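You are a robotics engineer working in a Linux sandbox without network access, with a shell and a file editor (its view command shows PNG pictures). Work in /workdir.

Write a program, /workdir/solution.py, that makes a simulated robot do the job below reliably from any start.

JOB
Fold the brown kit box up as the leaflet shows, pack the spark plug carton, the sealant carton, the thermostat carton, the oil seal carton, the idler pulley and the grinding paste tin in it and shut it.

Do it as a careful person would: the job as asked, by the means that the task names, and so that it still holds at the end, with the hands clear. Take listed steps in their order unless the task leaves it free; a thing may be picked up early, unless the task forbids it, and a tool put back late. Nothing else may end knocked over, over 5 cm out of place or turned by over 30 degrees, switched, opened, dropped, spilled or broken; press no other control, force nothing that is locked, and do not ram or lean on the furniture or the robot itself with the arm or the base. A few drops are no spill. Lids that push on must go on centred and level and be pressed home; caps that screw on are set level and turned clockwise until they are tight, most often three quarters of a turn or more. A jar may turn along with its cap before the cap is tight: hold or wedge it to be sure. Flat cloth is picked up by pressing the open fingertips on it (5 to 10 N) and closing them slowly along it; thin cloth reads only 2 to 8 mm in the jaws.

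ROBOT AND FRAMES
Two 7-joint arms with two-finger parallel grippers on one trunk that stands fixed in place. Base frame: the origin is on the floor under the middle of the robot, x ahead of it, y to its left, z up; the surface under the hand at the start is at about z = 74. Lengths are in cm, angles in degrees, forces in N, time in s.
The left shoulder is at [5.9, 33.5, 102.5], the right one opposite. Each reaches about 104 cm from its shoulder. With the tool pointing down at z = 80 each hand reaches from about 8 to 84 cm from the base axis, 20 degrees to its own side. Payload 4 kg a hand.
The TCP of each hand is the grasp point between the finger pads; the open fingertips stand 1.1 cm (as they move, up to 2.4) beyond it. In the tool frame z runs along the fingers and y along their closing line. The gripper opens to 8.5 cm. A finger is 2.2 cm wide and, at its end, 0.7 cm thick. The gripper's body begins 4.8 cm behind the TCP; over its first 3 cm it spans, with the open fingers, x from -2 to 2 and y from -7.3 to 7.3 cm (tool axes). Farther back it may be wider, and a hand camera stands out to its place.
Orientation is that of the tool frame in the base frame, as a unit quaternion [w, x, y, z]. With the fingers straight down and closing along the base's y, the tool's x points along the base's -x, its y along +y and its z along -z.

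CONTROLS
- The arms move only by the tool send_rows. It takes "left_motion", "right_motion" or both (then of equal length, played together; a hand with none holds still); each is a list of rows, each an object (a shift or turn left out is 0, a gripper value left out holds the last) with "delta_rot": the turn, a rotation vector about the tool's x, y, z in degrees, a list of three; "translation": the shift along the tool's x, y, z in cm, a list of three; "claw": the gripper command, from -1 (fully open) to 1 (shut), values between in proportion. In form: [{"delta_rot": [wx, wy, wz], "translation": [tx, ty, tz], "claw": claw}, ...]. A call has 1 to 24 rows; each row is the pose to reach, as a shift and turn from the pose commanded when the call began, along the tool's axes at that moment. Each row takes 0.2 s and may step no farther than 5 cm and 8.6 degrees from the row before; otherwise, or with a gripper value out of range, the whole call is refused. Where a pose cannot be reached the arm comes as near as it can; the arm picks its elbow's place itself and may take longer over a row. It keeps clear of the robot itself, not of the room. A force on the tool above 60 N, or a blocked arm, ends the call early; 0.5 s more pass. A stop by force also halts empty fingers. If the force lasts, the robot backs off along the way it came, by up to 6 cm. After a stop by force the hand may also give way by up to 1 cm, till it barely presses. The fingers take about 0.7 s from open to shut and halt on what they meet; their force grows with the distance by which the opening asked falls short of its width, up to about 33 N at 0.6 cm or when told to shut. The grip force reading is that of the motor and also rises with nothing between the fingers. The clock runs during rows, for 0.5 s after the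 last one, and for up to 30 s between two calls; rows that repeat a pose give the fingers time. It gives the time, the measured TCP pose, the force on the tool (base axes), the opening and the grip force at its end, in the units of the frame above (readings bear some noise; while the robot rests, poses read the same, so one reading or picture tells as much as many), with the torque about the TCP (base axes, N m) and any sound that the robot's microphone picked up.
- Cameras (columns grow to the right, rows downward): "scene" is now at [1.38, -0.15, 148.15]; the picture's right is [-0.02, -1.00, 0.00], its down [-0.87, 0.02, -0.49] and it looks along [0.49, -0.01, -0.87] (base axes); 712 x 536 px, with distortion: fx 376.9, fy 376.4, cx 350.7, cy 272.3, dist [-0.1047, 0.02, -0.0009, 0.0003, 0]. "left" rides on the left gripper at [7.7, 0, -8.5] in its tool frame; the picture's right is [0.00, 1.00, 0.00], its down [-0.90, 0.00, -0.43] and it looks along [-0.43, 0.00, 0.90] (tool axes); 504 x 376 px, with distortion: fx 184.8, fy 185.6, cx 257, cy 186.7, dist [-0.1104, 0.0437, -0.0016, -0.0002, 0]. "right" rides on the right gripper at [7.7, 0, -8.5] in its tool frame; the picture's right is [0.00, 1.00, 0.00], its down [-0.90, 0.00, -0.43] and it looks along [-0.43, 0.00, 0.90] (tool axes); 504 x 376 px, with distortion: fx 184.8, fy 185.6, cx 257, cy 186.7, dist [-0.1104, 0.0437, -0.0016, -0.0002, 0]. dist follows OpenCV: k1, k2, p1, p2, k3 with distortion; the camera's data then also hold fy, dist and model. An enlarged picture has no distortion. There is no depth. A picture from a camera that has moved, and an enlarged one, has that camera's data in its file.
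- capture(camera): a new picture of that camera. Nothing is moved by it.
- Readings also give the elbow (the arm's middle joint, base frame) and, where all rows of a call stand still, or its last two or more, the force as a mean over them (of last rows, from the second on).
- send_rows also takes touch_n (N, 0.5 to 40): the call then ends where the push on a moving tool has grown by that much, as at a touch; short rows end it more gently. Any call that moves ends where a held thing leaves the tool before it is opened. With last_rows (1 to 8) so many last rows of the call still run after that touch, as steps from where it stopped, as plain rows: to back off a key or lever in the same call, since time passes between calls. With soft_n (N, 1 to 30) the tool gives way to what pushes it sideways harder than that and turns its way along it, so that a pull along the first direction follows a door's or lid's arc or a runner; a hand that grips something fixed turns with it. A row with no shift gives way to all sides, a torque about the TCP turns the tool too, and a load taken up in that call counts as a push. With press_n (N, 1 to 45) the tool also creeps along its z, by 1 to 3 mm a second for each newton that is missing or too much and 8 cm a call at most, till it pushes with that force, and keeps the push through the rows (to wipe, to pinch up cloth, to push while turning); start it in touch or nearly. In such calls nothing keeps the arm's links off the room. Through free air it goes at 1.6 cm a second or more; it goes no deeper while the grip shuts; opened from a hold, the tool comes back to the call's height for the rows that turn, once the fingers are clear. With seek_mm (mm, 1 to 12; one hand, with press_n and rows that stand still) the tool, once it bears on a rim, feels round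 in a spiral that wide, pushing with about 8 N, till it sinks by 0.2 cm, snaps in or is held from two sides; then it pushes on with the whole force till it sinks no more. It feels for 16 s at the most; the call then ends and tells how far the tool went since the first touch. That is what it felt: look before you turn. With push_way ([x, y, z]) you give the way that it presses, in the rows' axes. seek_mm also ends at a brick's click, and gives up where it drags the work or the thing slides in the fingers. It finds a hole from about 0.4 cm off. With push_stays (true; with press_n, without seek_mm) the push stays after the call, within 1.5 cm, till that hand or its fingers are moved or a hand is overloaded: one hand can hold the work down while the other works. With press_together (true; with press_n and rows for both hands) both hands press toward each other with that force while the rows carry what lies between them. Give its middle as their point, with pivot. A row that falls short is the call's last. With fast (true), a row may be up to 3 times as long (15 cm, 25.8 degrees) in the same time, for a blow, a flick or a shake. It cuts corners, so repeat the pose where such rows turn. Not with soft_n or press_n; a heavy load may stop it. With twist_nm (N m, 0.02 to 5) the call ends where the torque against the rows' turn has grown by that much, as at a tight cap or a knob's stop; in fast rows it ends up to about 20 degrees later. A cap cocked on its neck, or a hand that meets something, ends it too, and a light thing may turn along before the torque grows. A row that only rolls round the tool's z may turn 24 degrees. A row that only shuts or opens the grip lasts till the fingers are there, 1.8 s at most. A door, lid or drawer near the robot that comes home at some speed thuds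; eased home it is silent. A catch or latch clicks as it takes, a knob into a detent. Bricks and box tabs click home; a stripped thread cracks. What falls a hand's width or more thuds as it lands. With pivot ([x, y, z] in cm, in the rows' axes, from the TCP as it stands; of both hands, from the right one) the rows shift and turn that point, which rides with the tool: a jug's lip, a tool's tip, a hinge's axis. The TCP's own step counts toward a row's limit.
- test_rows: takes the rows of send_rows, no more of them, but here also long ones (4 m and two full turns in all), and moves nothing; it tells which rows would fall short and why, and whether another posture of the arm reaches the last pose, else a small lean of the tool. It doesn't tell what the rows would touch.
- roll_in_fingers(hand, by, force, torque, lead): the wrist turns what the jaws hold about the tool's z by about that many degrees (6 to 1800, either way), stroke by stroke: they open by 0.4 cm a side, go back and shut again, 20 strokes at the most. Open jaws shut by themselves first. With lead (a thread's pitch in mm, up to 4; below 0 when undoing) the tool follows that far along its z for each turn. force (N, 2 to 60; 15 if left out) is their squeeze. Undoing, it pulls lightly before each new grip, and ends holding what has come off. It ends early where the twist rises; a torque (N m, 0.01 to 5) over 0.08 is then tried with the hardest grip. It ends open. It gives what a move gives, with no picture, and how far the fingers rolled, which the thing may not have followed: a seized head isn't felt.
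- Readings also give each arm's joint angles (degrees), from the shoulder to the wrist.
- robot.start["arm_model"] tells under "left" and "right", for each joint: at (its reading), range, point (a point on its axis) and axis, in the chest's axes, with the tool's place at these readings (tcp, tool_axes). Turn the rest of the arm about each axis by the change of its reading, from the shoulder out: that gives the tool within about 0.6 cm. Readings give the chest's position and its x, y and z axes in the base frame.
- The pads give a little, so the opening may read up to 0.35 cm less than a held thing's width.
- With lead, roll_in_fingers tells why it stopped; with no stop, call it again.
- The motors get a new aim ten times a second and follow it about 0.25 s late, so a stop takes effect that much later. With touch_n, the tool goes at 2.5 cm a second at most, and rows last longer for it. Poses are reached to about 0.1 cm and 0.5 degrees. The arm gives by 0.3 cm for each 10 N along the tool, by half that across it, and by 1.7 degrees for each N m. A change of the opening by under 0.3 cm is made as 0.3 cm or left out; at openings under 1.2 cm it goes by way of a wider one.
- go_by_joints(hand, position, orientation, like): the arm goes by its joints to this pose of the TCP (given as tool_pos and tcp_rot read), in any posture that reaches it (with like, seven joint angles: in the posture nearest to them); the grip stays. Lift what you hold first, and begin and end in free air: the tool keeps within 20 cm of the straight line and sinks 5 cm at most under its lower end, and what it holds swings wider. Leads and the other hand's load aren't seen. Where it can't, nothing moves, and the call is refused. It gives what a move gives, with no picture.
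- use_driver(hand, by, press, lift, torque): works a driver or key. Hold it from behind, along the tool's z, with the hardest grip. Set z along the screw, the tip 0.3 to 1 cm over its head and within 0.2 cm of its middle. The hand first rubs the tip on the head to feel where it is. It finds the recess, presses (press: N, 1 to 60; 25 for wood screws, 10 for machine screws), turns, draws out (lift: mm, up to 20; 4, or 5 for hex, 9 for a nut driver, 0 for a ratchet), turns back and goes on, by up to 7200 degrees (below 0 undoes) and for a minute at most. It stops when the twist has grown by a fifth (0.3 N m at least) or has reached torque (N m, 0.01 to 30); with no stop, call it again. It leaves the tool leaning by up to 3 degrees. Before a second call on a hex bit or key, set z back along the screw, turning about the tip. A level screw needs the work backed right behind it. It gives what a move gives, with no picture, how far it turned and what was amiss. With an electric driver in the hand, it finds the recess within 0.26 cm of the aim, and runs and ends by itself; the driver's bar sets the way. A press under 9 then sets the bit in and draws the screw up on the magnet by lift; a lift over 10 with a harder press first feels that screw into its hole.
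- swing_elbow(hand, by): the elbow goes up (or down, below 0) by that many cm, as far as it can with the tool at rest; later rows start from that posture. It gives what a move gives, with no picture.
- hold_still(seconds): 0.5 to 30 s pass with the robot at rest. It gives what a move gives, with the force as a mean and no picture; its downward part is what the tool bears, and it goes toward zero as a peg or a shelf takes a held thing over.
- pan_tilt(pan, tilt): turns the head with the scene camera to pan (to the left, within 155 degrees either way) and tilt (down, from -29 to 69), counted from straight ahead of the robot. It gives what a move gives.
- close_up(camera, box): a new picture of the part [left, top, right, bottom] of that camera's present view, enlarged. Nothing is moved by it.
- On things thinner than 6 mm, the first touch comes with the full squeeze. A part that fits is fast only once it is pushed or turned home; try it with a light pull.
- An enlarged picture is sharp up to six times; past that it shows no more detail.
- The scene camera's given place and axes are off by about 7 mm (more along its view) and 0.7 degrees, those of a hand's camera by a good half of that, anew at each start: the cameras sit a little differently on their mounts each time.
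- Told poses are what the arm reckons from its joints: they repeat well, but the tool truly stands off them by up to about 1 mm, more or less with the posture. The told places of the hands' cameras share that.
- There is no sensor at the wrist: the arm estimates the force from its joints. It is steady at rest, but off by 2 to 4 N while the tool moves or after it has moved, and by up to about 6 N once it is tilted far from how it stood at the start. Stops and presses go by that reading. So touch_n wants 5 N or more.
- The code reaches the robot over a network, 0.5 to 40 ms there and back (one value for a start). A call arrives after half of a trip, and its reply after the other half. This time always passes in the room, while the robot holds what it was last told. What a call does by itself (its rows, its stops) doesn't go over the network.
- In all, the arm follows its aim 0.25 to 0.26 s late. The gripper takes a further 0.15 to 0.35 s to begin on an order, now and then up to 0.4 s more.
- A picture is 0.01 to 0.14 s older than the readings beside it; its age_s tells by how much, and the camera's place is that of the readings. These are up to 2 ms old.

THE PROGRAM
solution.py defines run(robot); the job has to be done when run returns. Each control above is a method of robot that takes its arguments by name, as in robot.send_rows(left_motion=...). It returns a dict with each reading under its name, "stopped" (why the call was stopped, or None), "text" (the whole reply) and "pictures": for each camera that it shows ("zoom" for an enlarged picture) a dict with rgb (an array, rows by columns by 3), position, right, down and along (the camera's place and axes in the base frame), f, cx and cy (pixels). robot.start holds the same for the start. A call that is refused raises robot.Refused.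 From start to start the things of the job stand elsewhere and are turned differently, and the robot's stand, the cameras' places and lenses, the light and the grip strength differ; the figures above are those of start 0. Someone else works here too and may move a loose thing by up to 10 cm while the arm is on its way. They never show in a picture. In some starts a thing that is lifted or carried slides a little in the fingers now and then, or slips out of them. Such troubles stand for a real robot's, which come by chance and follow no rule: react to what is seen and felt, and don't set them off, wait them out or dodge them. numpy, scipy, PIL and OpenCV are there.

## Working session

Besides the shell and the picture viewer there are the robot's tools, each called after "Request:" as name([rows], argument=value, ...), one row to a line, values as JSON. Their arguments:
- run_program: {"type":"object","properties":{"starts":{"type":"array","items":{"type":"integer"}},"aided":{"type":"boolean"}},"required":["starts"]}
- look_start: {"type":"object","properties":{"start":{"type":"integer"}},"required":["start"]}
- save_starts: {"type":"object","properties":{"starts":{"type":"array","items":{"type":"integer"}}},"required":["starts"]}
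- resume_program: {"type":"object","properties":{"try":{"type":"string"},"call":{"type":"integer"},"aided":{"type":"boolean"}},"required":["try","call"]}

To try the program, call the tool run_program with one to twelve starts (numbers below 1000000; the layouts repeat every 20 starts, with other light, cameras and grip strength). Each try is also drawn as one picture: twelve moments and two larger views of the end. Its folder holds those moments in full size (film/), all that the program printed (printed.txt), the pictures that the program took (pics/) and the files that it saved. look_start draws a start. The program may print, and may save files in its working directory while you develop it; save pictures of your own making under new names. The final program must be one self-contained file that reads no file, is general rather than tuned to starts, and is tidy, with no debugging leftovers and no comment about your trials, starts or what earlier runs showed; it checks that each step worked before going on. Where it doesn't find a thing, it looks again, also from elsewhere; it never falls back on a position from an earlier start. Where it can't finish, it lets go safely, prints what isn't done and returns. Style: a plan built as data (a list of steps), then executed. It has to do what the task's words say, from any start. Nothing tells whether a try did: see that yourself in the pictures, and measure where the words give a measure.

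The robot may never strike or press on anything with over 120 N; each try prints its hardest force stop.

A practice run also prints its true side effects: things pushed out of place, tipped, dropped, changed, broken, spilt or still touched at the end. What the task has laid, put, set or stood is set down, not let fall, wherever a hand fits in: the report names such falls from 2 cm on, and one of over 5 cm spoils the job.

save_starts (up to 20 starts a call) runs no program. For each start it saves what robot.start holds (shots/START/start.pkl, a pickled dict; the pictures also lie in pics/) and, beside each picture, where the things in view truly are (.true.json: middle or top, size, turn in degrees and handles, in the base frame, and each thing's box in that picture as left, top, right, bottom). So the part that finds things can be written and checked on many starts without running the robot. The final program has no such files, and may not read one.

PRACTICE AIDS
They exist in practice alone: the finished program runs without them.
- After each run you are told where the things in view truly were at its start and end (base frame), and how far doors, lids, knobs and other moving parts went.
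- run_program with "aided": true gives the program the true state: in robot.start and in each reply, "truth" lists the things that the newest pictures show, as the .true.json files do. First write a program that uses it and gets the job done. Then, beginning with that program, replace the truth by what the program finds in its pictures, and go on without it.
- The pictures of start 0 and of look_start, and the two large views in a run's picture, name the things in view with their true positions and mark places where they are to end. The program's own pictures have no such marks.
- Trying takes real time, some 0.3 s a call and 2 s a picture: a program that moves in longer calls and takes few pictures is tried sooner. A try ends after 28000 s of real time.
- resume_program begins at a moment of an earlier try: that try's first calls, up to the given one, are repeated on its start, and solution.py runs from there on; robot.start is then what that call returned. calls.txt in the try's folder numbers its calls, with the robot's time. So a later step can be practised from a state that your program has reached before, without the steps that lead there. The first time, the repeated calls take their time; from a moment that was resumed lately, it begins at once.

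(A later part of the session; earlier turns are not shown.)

```bash
cd /workdir; cat src/a_base.py src/b_eyes.py
```

```text
"""Fold the flat kit box into a tray, pack the six parts in it and shut the lid.

Lengths are in cm and angles in degrees. The box frame has its origin on the table under the
middle of the box's floor, with y toward the lid and x along the front wall, away from the robot.
"""
import re
from collections import Counter, namedtuple
from contextlib import suppress
from functools import cached_property, lru_cache, partial
from itertools import product, repeat

import cv2
import numpy as np
from scipy.optimize import least_squares
from scipy.spatial import cKDTree
from scipy.spatial.transform import Rotation

X, Y, Z = np.eye(3)
TABLE = 74.0
HANDS = ('left', 'right')
OTHER = {'left': 'right', 'right': 'left'}
SIDE = {'left': 1, 'right': -1}


class Trouble(Exception):
    """A step did not go as it should."""


# ---------------------------------------------------------------- geometry

def vec(*parts):
    return np.array(parts, float)


def unit(v):
    return v / np.maximum(np.linalg.norm(v, axis=-1, keepdims=True), 1e-12)


def cos(angle):
    return np.cos(np.radians(angle))


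def sin(angle):
    return np.sin(np.radians(angle))


def turn(axis, angle):
    return Rotation.from_rotvec(unit(axis) * np.radians(angle)).as_matrix()


def heading(v):
    return np.degrees(np.arctan2(v[1], v[0]))


def wrapped(angle, period=360):
    return (angle + period / 2) % period - period / 2


def upright(camera_side, toward=None, lean=0):
    """Tool axes with the fingers down, the hand camera on one side and the wrist leant over."""
    axes = np.stack([camera_side, np.cross(-Z, camera_side), -Z], 1)
    return axes if toward is None else turn(np.cross(Z, toward), lean) @ axes


class Place(namedtuple('Place', 'x y yaw')):
    """A frame that lies on the table."""

    def axes(self):
        return turn(Z, self.yaw)

    def world(self, points):
        return np.asarray(points, float) @ self.axes().T + vec(self.x, self.y, TABLE)

    def local(self, points):
        return (np.asarray(points, float) - vec(self.x, self.y, TABLE)) @ self.axes()

    def away(self, other):
        return np.hypot(self.x - other.x, self.y - other.y)


def along_outline(corners, step):
    """Points along a closed polygon and the outward normal at each."""
    corners = np.asarray(corners, float)
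    ends = np.roll(corners, -1, 0)
    sense = np.sign(np.sum(corners[:, 0] * ends[:, 1] - corners[:, 1] * ends[:, 0]))
    points, normals = [], []
    for a, b in zip(corners, ends):
        n = max(1, int(np.linalg.norm(b - a) / step))
        points += [a + (b - a) * (i + 0.5) / n for i in range(n)]
        normals += [sense * unit(vec(b[1] - a[1], a[0] - b[0]))] * n
    return np.array(points), np.array(normals)


# ---------------------------------------------------------------- the box and the parts

CARD = 0.3
Panel = namedtuple('Panel', 'parent hinge out outline')
Part = namedtuple('Part', 'length width height colour band marks likeness')


def mirrored(half):
    return half + [(-x, y) for x, y in half[::-1]]


def flat_blank():
    """The panels as they lie flat: each with a point of its hinge and the way out from it."""
    panels = {
        'floor': Panel(None, (0, 0), (0, 0), mirrored([(10.65, -8.15), (10.65, 8.15)])),
        'front wall': Panel('floor', (0, -8.15), (0, -1), mirrored([(10.8, -8.15), (10.8, -13.46)])),
        'wall top': Panel('front wall', (0, -13.46), (0, -1), mirrored([(10.5, -13.46), (10.5, -14.13)])),
        'inner wall': Panel('wall top', (0, -14.13), (0, -1), mirrored(
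            [(10.45, -14.13), (10.15, -19.33), (7.8, -19.33), (7.7, -19.6), (4.1, -19.6), (4.0, -19.33)])),
        'back wall': Panel('floor', (0, 8.15), (0, 1), mirrored([(10.75, 8.15), (10.75, 13.48)])),
        'lid': Panel('back wall', (0, 13.48), (0, 1), mirrored([(10.25, 13.48), (10.25, 28.76)])),
        'flap': Panel('lid', (0, 28.7), (0, 1), mirrored([(9.85, 28.7), (8.6, 33.33)]))}
    ear = [(15.84, 7.83), (15.84, 11.8), (14.82, 13.86), (10.95, 13.86), (10.95, 7.83)]
    wing = [(10.2, 14.05), (11.1, 14.3), (12.05, 14.88), (12.93, 15.85), (13.75, 17.13), (14.75, 19),
            (14.75, 26.45), (10.2, 28.2)]
    for name, s in (('near', -1), ('far', 1)):
        wall = [(s * 10.65, -7.83), (s * 16.03, -7.83), (s * 16.03, 7.83), (s * 10.65, 7.83)]
        panels[name + ' wall'] = Panel('floor', (s * 10.65, 0), (s, 0), wall)
        panels[name + ' wing'] = Panel('lid', (s * 10.2, 23), (s, 0), [(s * x, y) for x, y in wing])
        for end, t in (('front', -1), ('back', 1)):
            panels[f'{name} {end} ear'] = Panel(
                name + ' wall', (s * 13, t * 7.83), (0, t), [(s * x, t * y) for x, y in ear])
    return panels


PANELS = flat_blank()
WHITE, DARK, STEEL, BROWN = (1.65, 1.65, 1.65), (0.48, 0.48, 0.48), (1.25, 1.25, 1.32), (1.09, 0.92, 0.74)
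# Colours are multiples of the table's grey. A carton has a band along one side and a line of
# print; a round part has rings, each given by its radius. A match needs the likeness to count.
PARTS = {
    'spark plug carton': Part(8.8, 4.6, 2.4, (1.65, 1.4, 0.42), DARK, {0.5: (1.25, 1.08, 0.42)}, 0.52),
    'sealant carton': Part(11.8, 2.8, 2.2, (1.35, 0.5, 0.48), WHITE, {0.5: (1.55, 0.95, 0.95)}, 0.56),
    'thermostat carton': Part(5.4, 5.4, 2.8, (0.42, 0.72, 1.3), WHITE, {0.3: (0.8, 1.0, 1.45)}, 0.56),
    'oil seal carton': Part(4.8, 4.8, 1.8, (0.48, 0.88, 0.65), WHITE, {0.35: (0.95, 1.2, 1.08)}, 0.62),
    'idler pulley': Part(5.2, 5.2, 2.4, STEEL, None, {2.05: (0.85, 0.36, 0.36), 1.45: STEEL, 0.55: DARK}, 0.42),
    'grinding paste tin': Part(4.6, 4.6, 2.5, WHITE, None, {1.6: (1.35, 1.22, 1.22)}, 0.55)}


def folded(name, points, angles, z=CARD / 2):
    """Where points of a flat panel are, in the box frame, with the hinges at these angles."""
    points = np.c_[np.asarray(points, float), np.broadcast_to(z, len(points))]
    while PANELS[name].parent:
        panel = PANELS[name]
        if angles.get(name):
            hinge = vec(*panel.hinge, CARD / 2)
            points = (points - hinge) @ turn(np.cross(vec(*panel.out, 0), Z), angles[name]).T + hinge
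        name = panel.parent
    return points


def footprint(name, step=0.8):
    """Points round the rim of a part, in its own frame."""
    part = PARTS[name]
    if part.band is None:
        around = np.arange(0, 360, 20)
        return np.c_[cos(around), sin(around), 0 * around] * part.width / 2
    a, b = part.length / 2, part.width / 2
    corners = [(a, b), (-a, b), (-a, -b), (a, -b)]
    rim = np.r_[along_outline(corners, step)[0], corners]
    return np.c_[rim, np.zeros(len(rim))]


# ---------------------------------------------------------------- pictures

GLARE = np.log(255 + 6)


class View:
    """A picture with its camera. The mount's error is a turn and a shift in the camera's axes."""

    def __init__(self, picture, camera, mount, table=None):
        self.picture, self.camera, self.mount = picture, camera, mount
        self.tones = np.log(np.asarray(picture['rgb'], np.float32) + 6)
        self.axes = np.array([picture['right'], picture['down'], picture['along']], float).T
        self.size = vec(*self.tones.shape[1::-1])
        self.hidden = np.zeros(self.tones.shape[:2], np.uint8)
        self.table = table_tone(self) if table is None else table

    @cached_property
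    def card(self):
        """About 1 where the picture shows brown card, about 0 elsewhere."""
        tones = cv2.GaussianBlur(self.tones, (0, 0), 0.7)
        clipped = np.sum(tones[..., :2] > GLARE - 0.04, -1)
        tones -= self.table
        lack_of_blue = 1.8 * clipped * (tones[..., 1] - tones[..., 2])
        warm = np.where(clipped, np.maximum(warmth(tones), lack_of_blue), warmth(tones))
        brown = (warmth(tones) < 0.95) & (np.abs(greenness(tones) - 0.02) < 0.14)
        return (np.clip(warm / 0.35, -0.2, 1.4) * brown).astype(np.float32)

    def paint(self, mask, points):
        """Fill in, on a mask, the convex body that these points span."""
        points = points[(points - self.eye()) @ self.axes[:, 2] > 1]
        if len(points) > 2:
            pixels = np.clip(self.pixels(points), -3000, 3000).round().astype(np.int32)
            cv2.fillConvexPoly(mask, cv2.convexHull(pixels), 1)

    def eye(self):
        return np.asarray(self.picture['position']) + self.axes @ self.mount[3:]

    def pixels(self, points, mount=None):
        c, mount = self.picture, self.mount if mount is None else mount
        p = (points - np.asarray(c['position'])) @ self.axes - mount[3:]
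        p = p @ Rotation.from_rotvec(np.radians(mount[:3])).as_matrix()
        depth = np.maximum(p[..., 2], 1e-3)
        x, y = np.clip(p[..., 0] / depth, -3, 3), np.clip(p[..., 1] / depth, -3, 3)
        if c.get('dist') is not None:
            k1, k2, p1, p2, k3 = c['dist']
            r = x * x + y * y
            gain = 1 + r * (k1 + r * (k2 + r * k3))
            x, y = (x * gain + 2 * p1 * x * y + p2 * (r + 2 * x * x),
                    y * gain + p1 * (r + 2 * y * y) + 2 * p2 * x * y)
        return np.stack([c['f'] * x + c['cx'], c.get('fy', c['f']) * y + c['cy']], -1) - 0.5

    def scale(self, points):
        """Pixels to a cm at these points."""
        return self.picture['f'] / np.linalg.norm(points - self.eye(), axis=-1)

    def shows(self, pixels):
        return np.all((pixels > 2) & (pixels < self.size - 3), -1)

    def read(self, pixels, image=None):
        image, pixels = self.tones if image is None else image, pixels.astype(np.float32)
        return cv2.remap(image, pixels[..., 0], pixels[..., 1], cv2.INTER_LINEAR, borderMode=cv2.BORDER_REPLICATE)

    def plan(self, place, height, half_x, half_y, step):
        """A level plane seen from above, in tones against the table's: rows run along x, columns along y."""
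        points = place.world(level_grid(height, half_x, half_y, step))
        return self.read(self.pixels(points)) - self.table, points


def level_grid(height, half_x, half_y, step):
    xs, ys = (np.arange(-round(h / step), round(h / step) + 1) * step for h in (half_x, half_y))
    return np.stack(np.broadcast_arrays(xs[:, None], ys[None], height), -1)


def warmth(tones):
    return tones[..., 0] - tones[..., 2]


def greenness(tones):
    return tones[..., 1] - (tones[..., 0] + tones[..., 2]) / 2


def neutral(tones):
    """Grey, white or card: lit, and neither green nor purple."""
    return (np.abs(greenness(tones)) < 0.09) & (tones[..., 1] > -0.8)


def table_tone(view):
    """The bare table's tones in a picture that shows much of it."""
    tones = view.read(view.pixels(Place(55, -5, 0).world(level_grid(0, 28, 45, 0.5))))
    lit = (tones[..., 1] > np.percentile(tones[..., 1], 70) - 0.7) & (tones.max(-1) < GLARE - 0.02)
    tones = tones[lit & (np.abs(greenness(tones)) < 0.2)]
    cool = np.abs(warmth(tones) - np.percentile(warmth(tones), 25)) < 0.07
    return np.median(tones[cool], 0)


Rim = namedtuple('Rim', 'points normals names')


def silhouette(view, place, angles, step=0.6):
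    """Points of the box's outline in this view (box frame), with outward normals (pixels)."""
    mask = view.hidden.copy()
    points, normals, names = [], [], []
    for name, panel in PANELS.items():
        flat, out = along_outline(panel.outline, step)
        faces = np.array([folded(name, flat, angles, z) for z in (0, CARD)])
        seen = view.pixels(place.world(faces))
        corners = np.array([folded(name, panel.outline, angles, z) for z in (0, CARD)])
        view.paint(mask, place.world(np.concatenate([*faces, *corners])))
        beside = [view.pixels(place.world(folded(name, flat + 0.1 * way, angles, 0))) - seen[0]
                  for way in (out[:, ::-1] * [1, -1], out)]
        normal = unit(beside[0][:, ::-1] * [1, -1])
        normal *= np.sign(np.sum(normal * beside[1], 1) + 1e-9)[:, None]
        outer = np.argmax(np.sum(seen * normal, -1), 0)
        points.append(faces[outer, np.arange(len(flat))])
        normals.append(normal)
        names += [name] * len(flat)
    points, normals, names = np.concatenate(points), np.concatenate(normals), np.array(names)
    world = place.world(points)
    pixels, scale = view.pixels(world), view.scale(world)[:, None]
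    probes = np.array([pixels + normals * np.maximum(d * scale, 2) for d in (0.2, 0.45, 0.8)])
    keep = ~view.read(probes, mask).any(0) & view.shows(probes).all(0) & (view.read(pixels[None], view.hidden)[0] == 0)
    return Rim(points[keep], normals[keep], names[keep])


def find_rim(view, place, rim, reach):
    """Where card ends within reach of each outline point: the points found, and their pixels."""
    world = place.world(rim.points)
    pixels, limit = view.pixels(world), reach * view.scale(world)[:, None] + 1
    offsets = np.arange(-2 * int(limit.max()) - 10, 2 * int(limit.max()) + 11) / 2
    lines = pixels[:, None] + rim.normals[:, None] * offsets[:, None]
    across = rim.normals[:, None, ::-1] * [1, -1]
    profile = np.mean([view.read(lines + across * d, view.card) for d in range(-2, 3)], 0)
    windows = np.lib.stride_tricks.sliding_window_view(profile, 21, 1)
    fall = windows[..., :10].mean(-1) - windows[..., 11:].mean(-1)
    off = np.abs(offsets[10:-10]) / limit
    best = np.argmax(np.where(off <= 1, fall - 0.2 * off, -1), 1)
    window = windows[np.arange(len(best)), best]
    inner, outer = window[:, :4].mean(1), window[:, -4:].mean(1)
    good = (inner > 0.7) & (outer < 0.3)
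    share = (window[:, 4:-4].mean(1) - outer) / np.maximum(inner - outer, 0.1)
    found = pixels + rim.normals * (offsets[best + 10] + 6.5 * (share - 0.5) + 0.35)[:, None]
    return Rim(*(part[good] for part in rim)), found[good]


def rim_errors(view, place, rim, found, mount=None):
    world = place.world(rim.points)
    return np.sum((view.pixels(world, mount) - found) * rim.normals, 1) / view.scale(world)


def search_box(view, guess, angles, span, turn_span):
    """The place round a guess where the box's outline best parts card from no card."""
    rim = silhouette(view, guess, angles, 1.2)
    world = guess.world(rim.points)
    soft = cv2.GaussianBlur(view.card, (0, 0), 0.5 * float(view.scale(world).mean()))
    out = rim.normals * view.scale(world)[:, None]
    moves = level_grid(0, span, span, 1.0).reshape(-1, 1, 3)
    best = (-np.inf, guess)
    for change in np.arange(-turn_span, turn_span + 0.1, 3.0):
        pixels = view.pixels(guess._replace(yaw=guess.yaw + change).world(rim.points) + moves)
        scores = np.mean(view.read(pixels - out, soft) - view.read(pixels + out, soft), 1)
        dx, dy, _ = moves[np.argmax(scores), 0]
        best = max(best, (scores.max(), Place(guess.x + dx, guess.y + dy, guess.yaw + change)))
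    return best[1]


def fit_box(view, place, angles, loose=(), reaches=(1.6, 0.7, 0.35)):
    """Fit the box's outline to a view. Gives the place and the share of the outline that agrees."""
    for reach in reaches:
        rim = silhouette(view, place, angles)
        firm = ~np.isin(rim.names, list(loose))
        if firm.sum() < 15:
            return place, 0.0
        seen, found = find_rim(view, place, Rim(*(part[firm] for part in rim)), reach)
        if len(found) < 15:
            return place, 0.0
        start = vec(*place)
        fit = least_squares(
            lambda p: np.r_[rim_errors(view, Place(*p), seen, found), (p - start) * [0.05, 0.05, 0.02]],
            start, loss='cauchy', f_scale=reach / 4)
        place = Place(*fit.x)
    return place, np.sum(np.abs(fit.fun[:-3]) < 0.2) / firm.sum()


def hinge_angle(views, place, before, after, name):
    """The angle at which the edges of a panel, and of those that hang on it, best match the views'.

    The other hinges are as after the fold once this one is half way there, else as before it. Seen
    edge on, a panel tells little, so angles near the expected one have a small head start.
    """
    def outline(panel, angle):
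        angles = {**(after if angle > after[name] / 2 else before), name: angle}
        return place.world(folded(panel, along_outline(PANELS[panel].outline, 0.4)[0], angles))

    moving = [name]
    for other, panel in PANELS.items():
        moving += [other] * (panel.parent in moving)
    trials = np.arange(-70, 181, 1.5)
    edges = np.array([np.concatenate([outline(panel, angle) for panel in moving]) for angle in trials])
    scores = 0.06 * np.exp(-((trials - after[name]) / 20) ** 2)
    for view in views:
        fixed = view.hidden.copy()
        for other in set(PANELS) - set(moving):
            cv2.polylines(fixed, [view.pixels(outline(other, 0)).round().astype(np.int32)], True, 1, 5)
        layers = cv2.GaussianBlur(np.dstack([view.tones.mean(-1), 0.4 * view.card]), (0, 0), 0.8)
        slope = np.sqrt(sum(np.sum(g * g, -1) for g in np.gradient(layers, axis=(0, 1))))
        evidence = cv2.GaussianBlur(np.clip(cv2.dilate(slope, np.ones((3, 3))) / 0.06, 0, 1), (0, 0), 1.2)
        evidence[fixed > 0] = 0.5
        pixels = view.pixels(edges)
        scores += np.where(view.shows(pixels), view.read(pixels, evidence), 0.5).mean(1) / len(views)
    return float(trials[np.argmax(scores)])


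def calibrate(views, place):
    """Place of the flat blank and mount errors of the cameras that best explain all the views.

    Also gives the share of the outline that agrees in the worst view.
    """
    cameras = sorted({view.camera for view in views})
    spread = np.concatenate([[0.7] * 6 if camera == 'scene' else [0.4] * 6 for camera in cameras])
    places = [fit_box(view, place, {}, reaches=(2.5, 1.2, 0.6))[0] for view in views]
    state = np.r_[place, np.zeros(len(spread))]
    for reach in (0.7, 0.35, 0.25):
        rims = [find_rim(v, p, silhouette(v, p, {}), reach) for v, p in zip(views, places)]

        def errors(p):
            mounts = dict(zip(cameras, p[3:].reshape(-1, 6)))
            return np.concatenate([rim_errors(v, Place(*p[:3]), *rim, mounts[v.camera])
                                   for v, rim in zip(views, rims)] + [0.15 * p[3:] / spread])

        state = least_squares(errors, state, loss='soft_l1', f_scale=reach / 3).x
        places = [Place(*state[:3])] * len(views)
        mounts = dict(zip(cameras, state[3:].reshape(-1, 6)))
        for view in views:
            view.mount = mounts[view.camera]
    agreement = [np.sum(np.abs(rim_errors(v, places[0], *rim)) < 0.15) / len(silhouette(v, places[0], {}).points)
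                 for v, rim in zip(views, rims)]
    return places[0], mounts, min(agreement)


def contrasts(tones, step, by_hue):
    """How hue and brightness differ from those round about. Hue finds a part, brightness shapes it."""
    grey = tones.mean(-1, keepdims=True)
    hue = tones - grey
    if not by_hue:
        hue /= np.maximum(np.linalg.norm(hue, axis=-1, keepdims=True) / 0.5, 1)
    tones = (hue + (0.3 if by_hue else 0.6) * grey).astype(np.float32)
    return tones - cv2.GaussianBlur(tones, (0, 0), 1.8 / step)


def part_looks(part, yaw, skew, step, ground):
    """How a part should look with its foot askew of its top: its tones, their zone, its lines."""
    def outside(x, y):
        if part.band is None:
            return np.hypot(x, y) - part.width / 2
        return np.maximum(np.abs(x) - part.length / 2, np.abs(y) - part.width / 2)

    count = round((np.hypot(part.length, part.width) / 2 + 3) / step)
    u, v = np.mgrid[-count:count + 1, -count:count + 1] * step
    x, y = u * cos(yaw) + v * sin(yaw), v * cos(yaw) - u * sin(yaw)
    dx, dy, _ = skew @ turn(Z, yaw)
    top, body = outside(x, y), np.min([outside(x - k * dx, y - k * dy) for k in (0, 0.33, 0.67, 1)], 0)
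    if part.band is None:
        zones = [(np.hypot(x, y) - radius, colour) for radius, colour in part.marks.items()]
        lines = [top] + [zone for zone, _ in zones] * (len(zones) > 1)
    else:
        zones = [(np.maximum(np.abs(x) - 0.43 * part.length, np.abs(y - 0.13 * part.width) - half), colour)
                 for half, colour in part.marks.items()]
        zones.append((np.maximum(top, y + 0.22 * part.width), part.band))
        lines = [top] + [zones[-1][0]] * (len(zones) > 1)
    look = np.full((*x.shape, 3), np.log(ground) - 0.15)
    for distance, colour in [(body, np.multiply(0.55, part.colour)), (top, part.colour)] + zones:
        look += np.clip(0.5 - distance / max(step, 0.2), 0, 1)[..., None] * (np.log(colour) - look)
    return look, (body < 0.6).astype(np.float32), np.exp(-(np.min(np.abs(lines), 0) / 0.1) ** 2).astype(np.float32)


def find_part(view, part, near, span, floor, allowed):
    """The best match for a part's top within span of a place: how alike it is, and its place."""
    def matches(centre, yaws, half, step, measure, count=1):
        size = half + np.hypot(part.length, part.width) / 2 + 3.5
        tones, points = view.plan(centre._replace(yaw=0), floor + part.height, size, size, step)
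        inside = (np.hypot(points[..., 0] - centre.x, points[..., 1] - centre.y) <= half) & allowed(points)
        inside &= view.shows(view.pixels(points))
        if half > 5:
            inside &= cv2.blur(neutral(tones).astype(np.float32), (round(13 / step),) * 2) > 0.45
        score, yaws = measure(tones, step), yaws if part.band else [0]
        sight_line = view.eye() - centre.world(Z * (floor + part.height))
        skew = sight_line * part.height / (sight_line[2] + part.height)
        scores = np.array([score(*part_looks(part, yaw, skew, step, BROWN if floor else 1)) for yaw in yaws])
        best, turns = (np.pad(a, (len(inside) - len(a)) // 2) for a in (scores.max(0), scores.argmax(0)))
        for _ in range(count):
            spot = np.unravel_index(np.argmax(best * inside), best.shape)
            yield (float(best[spot]), Place(*points[spot][:2], yaws[turns[spot]])) if inside[spot] else (0.0, centre)
            inside &= np.linalg.norm(points - points[spot], axis=-1) > 4

    def likeness(tones, step, by_hue=True):
        seen = contrasts(tones, step, by_hue)
        energy = np.sum(seen * seen, -1)

        def score(look, zone, _):
            look = contrasts(np.minimum(look, GLARE - view.table), step, by_hue) * zone[..., None]
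            due = np.sum(look * look)
            found = np.maximum(cv2.matchTemplate(energy, zone, cv2.TM_CCORR), 0.2 * due)
            return cv2.matchTemplate(seen, look, cv2.TM_CCORR) / np.sqrt(found * due)
        return score

    def edges(tones, _):
        def slopes(image, least):
            slope = np.array(np.gradient(cv2.GaussianBlur(image, (0, 0), 1.2), axis=(0, 1)), np.float32)
            size = np.sqrt(np.sum(slope * slope, (0, -1), keepdims=True))
            return slope / (size + least)

        seen = slopes(tones, 0.02)
        return lambda look, _, lines: sum(cv2.matchTemplate(a, b * lines[..., None], cv2.TM_CCORR)
                                          for a, b in zip(seen, slopes(look, 1e-3))) / lines.sum()

    def roughly(place):
        _, place = next(matches(place, np.arange(0, 360, 12), 3, 0.25, likeness))
        yaws = place.yaw + np.add.outer(range(0, 360, 90), (-8, -4, 0, 4, 8)).ravel()
        return next(matches(place, yaws, 2.2, 0.15, partial(likeness, by_hue=False)))[1]

    def exactly(place):
        alike, place = next(matches(place, place.yaw + np.arange(-4, 5, 2), 0.4, 0.12, likeness))
        outlined, place = next(matches(place, place.yaw + np.arange(-4, 4.1, 1), 0.5, 0.06, edges))
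        return (alike + outlined) / 2, place

    if span > 5:
        guesses = matches(near, np.arange(0, 360, 7.5 if part.length > part.width else 15), span, 0.4, likeness, 4)
        return max(exactly(roughly(guess)) for _, guess in guesses)
    return max(exactly(near), exactly(roughly(near))) if span else exactly(near)


def find_patches(view, part, near, span, on_card):
    """Patches of a part's colours round a place, however it lies: the place and the size of each."""
    def tinted(colour):
        seen, own = (np.stack([warmth(t), 2 * greenness(t)], -1) for t in (tones, np.log(colour)))
        return np.linalg.norm(seen - own, axis=-1) < 0.55 * np.linalg.norm(own)

    step = 0.2
    tones, points = view.plan(near._replace(yaw=0), 3, span, span, step)
    mask = tinted(part.colour)
    if part.band is None:
        grey = (np.abs(warmth(tones)) < 0.2) & (np.abs(greenness(tones)) < 0.15)
        mask = grey & ((tones[..., 1] > np.median(tones[grey, 1]) + 0.25) | on_card(points))
        mask |= tinted(next(iter(part.marks.values())))
    pixels = view.pixels(points)
    mask = (mask & view.shows(pixels) & (view.read(pixels, view.hidden) == 0)).astype(np.uint8)
    for operation, size in ((cv2.MORPH_CLOSE, 7), (cv2.MORPH_OPEN, 5 if part.band else 9)):
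        mask = cv2.morphologyEx(mask, operation, cv2.getStructuringElement(cv2.MORPH_ELLIPSE, (size, size)))
    for contour in cv2.findContours(mask, cv2.RETR_EXTERNAL, cv2.CHAIN_APPROX_NONE)[0]:
        rim = points[contour[:, 0, 1], contour[:, 0, 0], :2].astype(np.float32)
        centre, size, yaw = cv2.minAreaRect(rim)
        if 0.6 * part.length < max(size) < 1.7 * part.length and 0.6 * part.height < min(size) < 1.6 * part.width + 1:
            yield Place(*centre, yaw + 90 * (size[0] < size[1])), sorted(size)


def strongest_line(view, centre, half_x, half_y, slants, length, measure):
    """The line of this length, about square to x, along which the measure is greatest."""
    best = (-np.inf, centre)
    for slant in slants:
        tones, points = view.plan(centre._replace(yaw=slant), 0, half_x, half_y, 0.2)
        votes = cv2.blur(measure(tones).astype(np.float32), (round(length / 0.2), 1), borderType=cv2.BORDER_CONSTANT)
        at = np.unravel_index(np.argmax(votes), votes.shape)
        best = max(best, (float(votes[at]), Place(*points[at][:2], slant)))
    return best


def find_table_edge(view, box):
    """The table's near edge: a frame on it with x pointing onto the table."""
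    def measure(tones):
        inner, outer, floor = (np.roll(tones, n, 0) for n in (-1, 1, 14))
        top = (np.abs(warmth(inner)) < 0.12) & (inner[..., 1] > -0.4)
        return np.clip(inner[..., 1] - outer[..., 1], 0, 0.7) * top * (floor[..., 1] < -0.4)
    return strongest_line(view, Place(box.x - 20, box.y, 0), 22, 60, np.arange(-6, 6.1, 0.5), 120, measure)


def find_leaflet(view, box):
    """The foot of the leaflet: a frame at its middle with x pointing behind it."""
    def measure(tones):
        light = cv2.blur(tones[..., 2], (1, 3))
        before, behind = np.roll(tones, 3, 0), np.roll(light, -3, 0)
        bare = np.abs(warmth(before)) < 0.15
        rise = np.clip(behind - np.roll(light, 2, 0), 0, 0.35)
        return rise * bare * (behind > 0.03) * (np.roll(light, 12, 0) < behind - 0.1)
    return strongest_line(view, Place(box.x + 28, box.y, 0), 16, 50, np.arange(-30, 30.1, 1.5), 42, measure)
```

```bash
cd /workdir; cat src/c_arms.py src/d_work.py
```

```text
# ---------------------------------------------------------------- the arms

SHOULDERS = {hand: vec(5.9, 33.5 * SIDE[hand], 102.5) for hand in HANDS}
SHUT, WIDE = 0.0, 8.5
WRIST = 31.0


def tip_reach(width):
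    """How far the fingertips stand beyond the TCP at this opening."""
    return np.sqrt(5.7 ** 2 - (3.7 - (WIDE - width) / 2) ** 2) - 3.235


class Pose(namedtuple('Pose', 'tcp axes width')):
    """A hand's TCP, its tool axes and its opening."""

    def tip(self):
        return self.tcp + self.axes[:, 2] * tip_reach(self.width)

    def wrist(self):
        return self.tcp - self.axes[:, 2] * WRIST

    def shifted(self, by):
        return self._replace(tcp=self.tcp + by)

    def opened(self, width):
        return self._replace(width=width)

    def turned(self, axis, angle):
        return tip_at(self.tip(), turn(axis, angle) @ self.axes, self.width)

    def placed(self, frame):
        return Pose(frame.world(self.tcp), frame.axes() @ self.axes, self.width)

    def body(self):
        return self.tcp + hand_points(round(self.width * 2) / 2) @ self.axes.T


def tip_at(tip, axes, width=SHUT):
    return Pose(np.asarray(tip, float) - axes[:, 2] * tip_reach(width), axes, width)


class Block(namedtuple('Block', 'origin axes low high')):
    """Something that the hands keep clear of."""

    def gap(self, points):
        local = (points - self.origin) @ self.axes
        beyond = np.maximum(np.subtract(self.low, local), local - self.high)
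        return np.min(np.linalg.norm(np.maximum(beyond, 0), axis=-1) + np.minimum(beyond.max(-1), 0))


@lru_cache(maxsize=None)
def hand_pieces(width):
    """Points that fill a gripper, its camera and its wrist, piece by piece, in the tool frame."""
    def piece(*spans):
        steps = [np.linspace(a, b, max(2, int(abs(b - a) / 1.2) + 1)) for a, b in spans]
        return np.stack(np.meshgrid(*steps), -1).reshape(-1, 3)

    def column(radius, start, end):
        return np.array([(radius * cos(a), radius * sin(a), z)
                         for a in range(0, 360, 20) for z in np.arange(start, end, -1.2)])

    tip, share = tip_reach(width), width / WIDE
    pieces = [piece((-5.8, 0), (-2.2, 2.2), (-11.6, -7.8)), piece((2, 9.5), (-1.8, 1.8), (-10.3, -6.7)),
              piece((0, 7.5), (-4.7, 4.7), (-17.1, -13.6)), column(3.75, -8.6, -13.6), column(4.6, -13.6, -35.6),
              piece((-1.95, 1.95), (-6.1 - 1.2 * share, 6.1 + 1.2 * share), (-8.1, -6.1)),
              piece((-1.95, 1.95), (-4.5 - 2.5 * share, 4.5 + 2.5 * share), (-5.1, -4.4))]
    for s in (-1, 1):
        pieces += [piece((-1.1, 1.1), (s * width / 2, s * (width / 2 + 1.25)), (tip - 3.8, tip)),
                   piece((-1.35, 1.35), (s * width / 2, s * (2.9 + 3.3 * share)), (-3.6, -2.4))]
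    return pieces


@lru_cache(maxsize=None)
def hand_points(width):
    return np.concatenate(hand_pieces(width))


def in_reach(hand, pose, margin=0.5):
    return 26 + margin < np.linalg.norm(pose.wrist() - SHOULDERS[hand]) < 71.5 - margin


def swing(hand, bearing):
    """How far this bearing of a hand's camera is from the middle of the wrist's range."""
    return abs(wrapped(bearing - 110 * SIDE[hand]))


def attitude(hand, axes):
    """A hand's lean as a level rotation vector, and its camera's bearing from the arm's own side."""
    axis = np.cross(-Z, axes[:, 2])
    lean = axis * np.arccos(np.clip(-axes[2, 2], -1, 1)) / max(np.linalg.norm(axis), 1e-9)
    bearing = heading(Rotation.from_rotvec(-lean).apply(axes[:, 0]))
    return np.r_[np.degrees(lean[:2]), wrapped(bearing - 90 * SIDE[hand])]


def between(hand, start, end, count):
    """Even steps from one pose to another; the camera swings by way of the arm's own side."""
    first, last = attitude(hand, start.axes), attitude(hand, end.axes)
    poses = []
    for share in np.arange(1, count + 1) / count:
        lean_x, lean_y, bearing = first + (last - first) * share
        axes = turn(Z, bearing) @ upright(Y * SIDE[hand])
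        axes = Rotation.from_rotvec(np.radians([lean_x, lean_y, 0])).as_matrix() @ axes
        poses.append(Pose(start.tcp + (end.tcp - start.tcp) * share, axes, end.width))
    return poses


class Arms:
    """The robot's controls, with paths given as lists of poses."""

    def __init__(self, robot):
        self.robot, self.now = robot, robot.start
        self.aims = {hand: self.measured(hand) for hand in HANDS}
        self.leaflet = None
        self.clicks = 0

    def call(self, control, **arguments):
        try:
            reply = getattr(self.robot, control)(**arguments)
        except self.robot.Refused as refusal:
            raise Trouble(f'{control} was refused: {refusal}') from refusal
        if 'left_tool_pos' in reply:
            self.now = reply
        self.clicks += sum(line.count('click') for line in re.findall(r'heard:.*', reply['text']))
        return reply

    def measured(self, hand):
        w, x, y, z = self.now[hand + '_tcp_rot']
        width = float(np.clip(self.now[hand + '_width'], SHUT, WIDE))
        return Pose(vec(*self.now[hand + '_tool_pos']), Rotation.from_quat([x, y, z, w]).as_matrix(), width)

    def force(self, hand):
        return vec(*self.now[hand + '_ft_force'])

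    def settle(self, *hands):
        """Count further moves of these hands from where they truly stand."""
        for hand in hands:
            self.aims[hand] = self.measured(hand).opened(self.aims[hand].width)

    def eased(self, hand, pose):
        """The pose, leant about its fingertips no more than the reach and the leaflet ask for."""
        for lean in sorted(range(-40, 41), key=abs):
            trial = pose.turned(Y, lean) if lean else pose
            if in_reach(hand, trial, 0) and (self.leaflet is None or self.leaflet.gap(trial.body()) > 0.6):
                return trial
        raise Trouble(f'the {hand} hand cannot get to {pose.tip().round(1)}')

    def spread(self, paths, step, angle):
        """Rows for paths that are played together; a shorter path waits at its end."""
        rows, last = {hand: [] for hand in paths}, dict(self.aims)
        for i in range(max(map(len, paths.values()))):
            keys = {hand: path[min(i, len(path) - 1)] for hand, path in paths.items()}
            count = 1
            for hand, key in keys.items():
                change = attitude(hand, key.axes) - attitude(hand, last[hand].axes)
                count = max(count, np.linalg.norm(key.tcp - last[hand].tcp) / step,
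                            (np.hypot(*change[:2]) + abs(change[2])) / angle)
            for hand, key in keys.items():
                rows[hand] += between(hand, last[hand], key, int(np.ceil(count - 1e-6)))
            last.update(keys)
        return rows

    def keep_apart(self, rows):
        def gap(left, right):
            if np.linalg.norm(left.tcp - right.tcp) > 45:
                return np.inf
            return cKDTree(left.body()).query(right.body(), distance_upper_bound=3)[0].min()

        least = min(0.9, gap(*(self.aims[hand] for hand in HANDS)) - 0.1)
        for poses in zip(*(rows.get(hand) or repeat(self.aims[hand]) for hand in HANDS)):
            if gap(*poses) < least:
                raise Trouble('the hands would meet')

    def move(self, paths, step=4.5, carrying=False, **options):
        rows = {hand: [self.eased(hand, pose) for pose in poses]
                for hand, poses in self.spread(paths, step, 8.0).items()}
        rows = self.spread(rows, 4.95, 8.55)
        self.keep_apart(rows)
        total = len(next(iter(rows.values())))
        for batch in np.array_split(np.arange(total), -(-total // 24)):
            before = dict(self.aims)
            stop = self.send({hand: [poses[i] for i in batch] for hand, poses in rows.items()}, options)
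            if stop and (carrying or 'held thing' not in stop):
                raise Trouble(stop)
            if stop:
                done = batch[0] + min(int(re.search(r'row (\d+)', stop).group(1)), len(batch)) - 1
                rest = {hand: rows[hand][done:] if hand in rows else [before[hand]] for hand in HANDS}
                return self.move(rest, 4.95, **options)

    def lower(self, hand, pose, slack, **options):
        """Come down gently to a pose; a touch may end the way no more than slack before it."""
        try:
            self.move({hand: [pose]}, step=1.0, touch_n=12, **options)
        except Trouble as trouble:
            if 'held thing' in str(trouble) or np.linalg.norm(self.measured(hand).tcp - pose.tcp) > slack:
                raise

    def send(self, rows, options):
        """One call of rows. Gives why it was stopped, if it was."""
        motions = {}
        for hand, poses in rows.items():
            tcp, axes, _ = self.aims[hand]
            motions[hand + '_motion'] = [
                {'translation': ((pose.tcp - tcp) @ axes).tolist(),
                 'delta_rot': np.degrees(Rotation.from_matrix(axes.T @ pose.axes).as_rotvec()).tolist(),
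                 'claw': float(np.clip(1 - 2 * pose.width / WIDE, -1, 1))} for pose in poses]
        reply = self.call('send_rows', **motions, **options)
        self.aims.update({hand: poses[-1] for hand, poses in rows.items()})
        stop = reply['stopped'] or ('a pose was out of reach' if re.search('short|reach', reply['text']) else None)
        if stop:
            self.settle(*HANDS)
        return stop

# ---------------------------------------------------------------- what is known of the table

def at(x, y, z, axes, width=SHUT):
    return tip_at(vec(x, y, z), axes, width)


def own_side(hand):
    return Y * SIDE[hand]


def aside(hand):
    """Where a hand waits, in the box frame, so that the box can be seen."""
    return at(0, 34 if hand == 'left' else -23, 14, upright(own_side(hand)))


def parked(hand):
    """Where a hand waits, in the base frame, so that the whole table can be seen."""
    return at(30, 46 * SIDE[hand], TABLE + 18, upright(own_side(hand)))


class Work:
    """The arms, the cameras and what they have found."""

    def __init__(self, robot):
        self.arms = Arms(robot)
        self.mounts = {camera: np.zeros(6) for camera in ('scene',) + HANDS}
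        self.tables = {}
        self.overview = self.box = self.edge = self.leaflet = self.station = self.first_side = None
        self.angles, self.loose = {}, set()
        self.parts, self.vacant, self.fumbled = {}, {name: [] for name in PARTS}, Counter()
        self.held = self.suspect = None

    def move(self, paths, frame=None, **options):
        """Play paths that are given in the box frame, or in another frame on the table."""
        frame = frame or self.box
        self.arms.move({hand: [pose.placed(frame) for pose in path] for hand, path in paths.items()}, **options)

    def route(self, hand, goal):
        """A way through free air to a pose in the base frame: over the box, and round the leaflet."""
        start = self.arms.aims[hand]
        ends = self.box.local([start.tip(), goal.tip()])
        over_lid = self.angles.get('back wall') and ends[:, 1].max() > 9 and ends[:, 1].min() < 30
        height = max(self.corners()[:, 2].max() + 4.5 if over_lid else 9, ends[:, 2].min())
        ways = []
        for pose, end in zip((start, goal), ends):
            high = pose.shifted(Z * max(0, height - end[2]))
            ways.append([high] + [high.shifted(-X * (end[0] - 14))] * int(end[0] > 20))
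        return ways[0] + ways[1][::-1] + [goal]

    def travel(self, goals, **options):
        self.arms.move({hand: self.route(hand, goal) for hand, goal in goals.items()}, **options)
        self.arms.settle(*goals)

    def stand_aside(self, *hands):
        self.travel({hand: aside(hand).opened(self.arms.aims[hand].width).placed(self.box) for hand in hands})

    def view(self, camera, around=None):
        """A new picture; with points to show, an enlarged one of the scene camera."""
        if around is None:
            picture = self.arms.call('capture', camera=camera)['pictures'][camera]
        else:
            pixels = self.overview.pixels(around)
            window = np.clip([pixels.min(0), pixels.max(0)], 0, self.overview.size - 1)
            picture = self.arms.call('close_up', camera=camera, box=window.round().astype(int).ravel().tolist())
            picture = picture['pictures']['zoom']
        view = View(picture, camera, self.mounts[camera], self.tables.get(camera))
        self.tables[camera] = view.table
        for hand in HANDS:
            pose = self.arms.measured(hand)
            for piece in hand_pieces(round(pose.width * 2) / 2)[(5 if hand == camera else 0):]:
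                view.paint(view.hidden, pose.tcp + piece @ pose.axes.T)
            if camera == 'scene':
                joints = np.array([pose.wrist(), self.arms.now[hand + '_elbow']])
                view.paint(view.hidden, (joints[:, None] + 6.5 * np.r_[np.eye(3), -np.eye(3)]).reshape(-1, 3))
        view.hidden = cv2.dilate(view.hidden, np.ones((9, 9), np.uint8))
        if around is None and camera == 'scene':
            self.overview = view
        return view

    def survey(self):
        """A view of the whole table."""
        self.travel({hand: parked(hand) for hand in HANDS})
        return self.view('scene')

    def corners(self):
        return np.concatenate([folded(name, panel.outline, self.angles) for name, panel in PANELS.items()])

    def close_view(self):
        margin = 4 * np.r_[np.eye(3), -np.eye(3)]
        return self.view('scene', self.box.world((self.corners()[:, None] + margin).reshape(-1, 3)))

    def look(self):
        """Find the box again, far and wide if need be. Gives the view."""
        for wide in (False, True):
            if wide:
                guess = search_box(self.view('scene'), self.box, self.angles, 14, 33)
                self.box, known = guess, self.box
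            view = self.close_view()
            place, agreement = fit_box(view, self.box, self.angles, self.loose)
            if agreement > 0.6 or (wide and agreement > 0.35):
                self.box = place
                return view
        self.box = known
        raise Trouble('the box is not to be seen as it should be')

    def confirm(self, name, rest, slack, hanging=None):
        """Stand aside, and see that a panel's hinge has come to rest near an angle. Gives its angle.

        Hanging are the angles that the fold gives to panels which hang on this one.
        """
        self.stand_aside(*HANDS)
        before, after = self.angles, {**self.angles, **(hanging or {}), name: rest}
        unsure = {panel for panel in after if after[panel] != before.get(panel)}
        self.angles, self.loose = after, self.loose | unsure
        views = [self.look(), self.view('left' if PANELS[name].hinge[1] > 0 else 'right')]
        if PANELS[name].parent == 'lid':
            # The lid sinks a little each time that it is held down.
            before['back wall'] = after['back wall'] = hinge_angle(views, self.box, after, after, 'back wall')
        seen = hinge_angle(views, self.box, before, after, name)
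        if abs(seen - rest) > slack:
            self.angles = {**(after if seen > rest / 2 else before), name: seen}
            raise Trouble(f'the {name} stands at {seen:.0f} degrees')
        self.loose -= unsure | {name}
        return seen

    def blocks(self, but, lid_down=False):
        """The box, the leaflet and the parts, but for one."""
        angles = {**self.angles, 'back wall': 0} if lid_down else self.angles
        blocks = [self.arms.leaflet]
        for name, place in self.parts.items():
            half = vec(*PARTS[name][:2], 0) / 2 * (1 if PARTS[name].band else 0.85)
            if name != but:
                blocks.append(Block(place.world(0 * Z), place.axes(), -half, half + Z * PARTS[name].height))
        for name, panel in PANELS.items():
            if angles.get(name) or (angles.get('back wall') and name == 'lid'):
                origin, *ends = self.box.world(folded(name, [(0, 0), (1, 0), (0, 1)], angles))
                x, y = ends - origin
                low, high = np.min(panel.outline, 0), np.max(panel.outline, 0)
                blocks.append(Block(origin, np.stack([x, y, np.cross(x, y)], 1), (*low, -0.15), (*high, 0.15)))
        return blocks
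```

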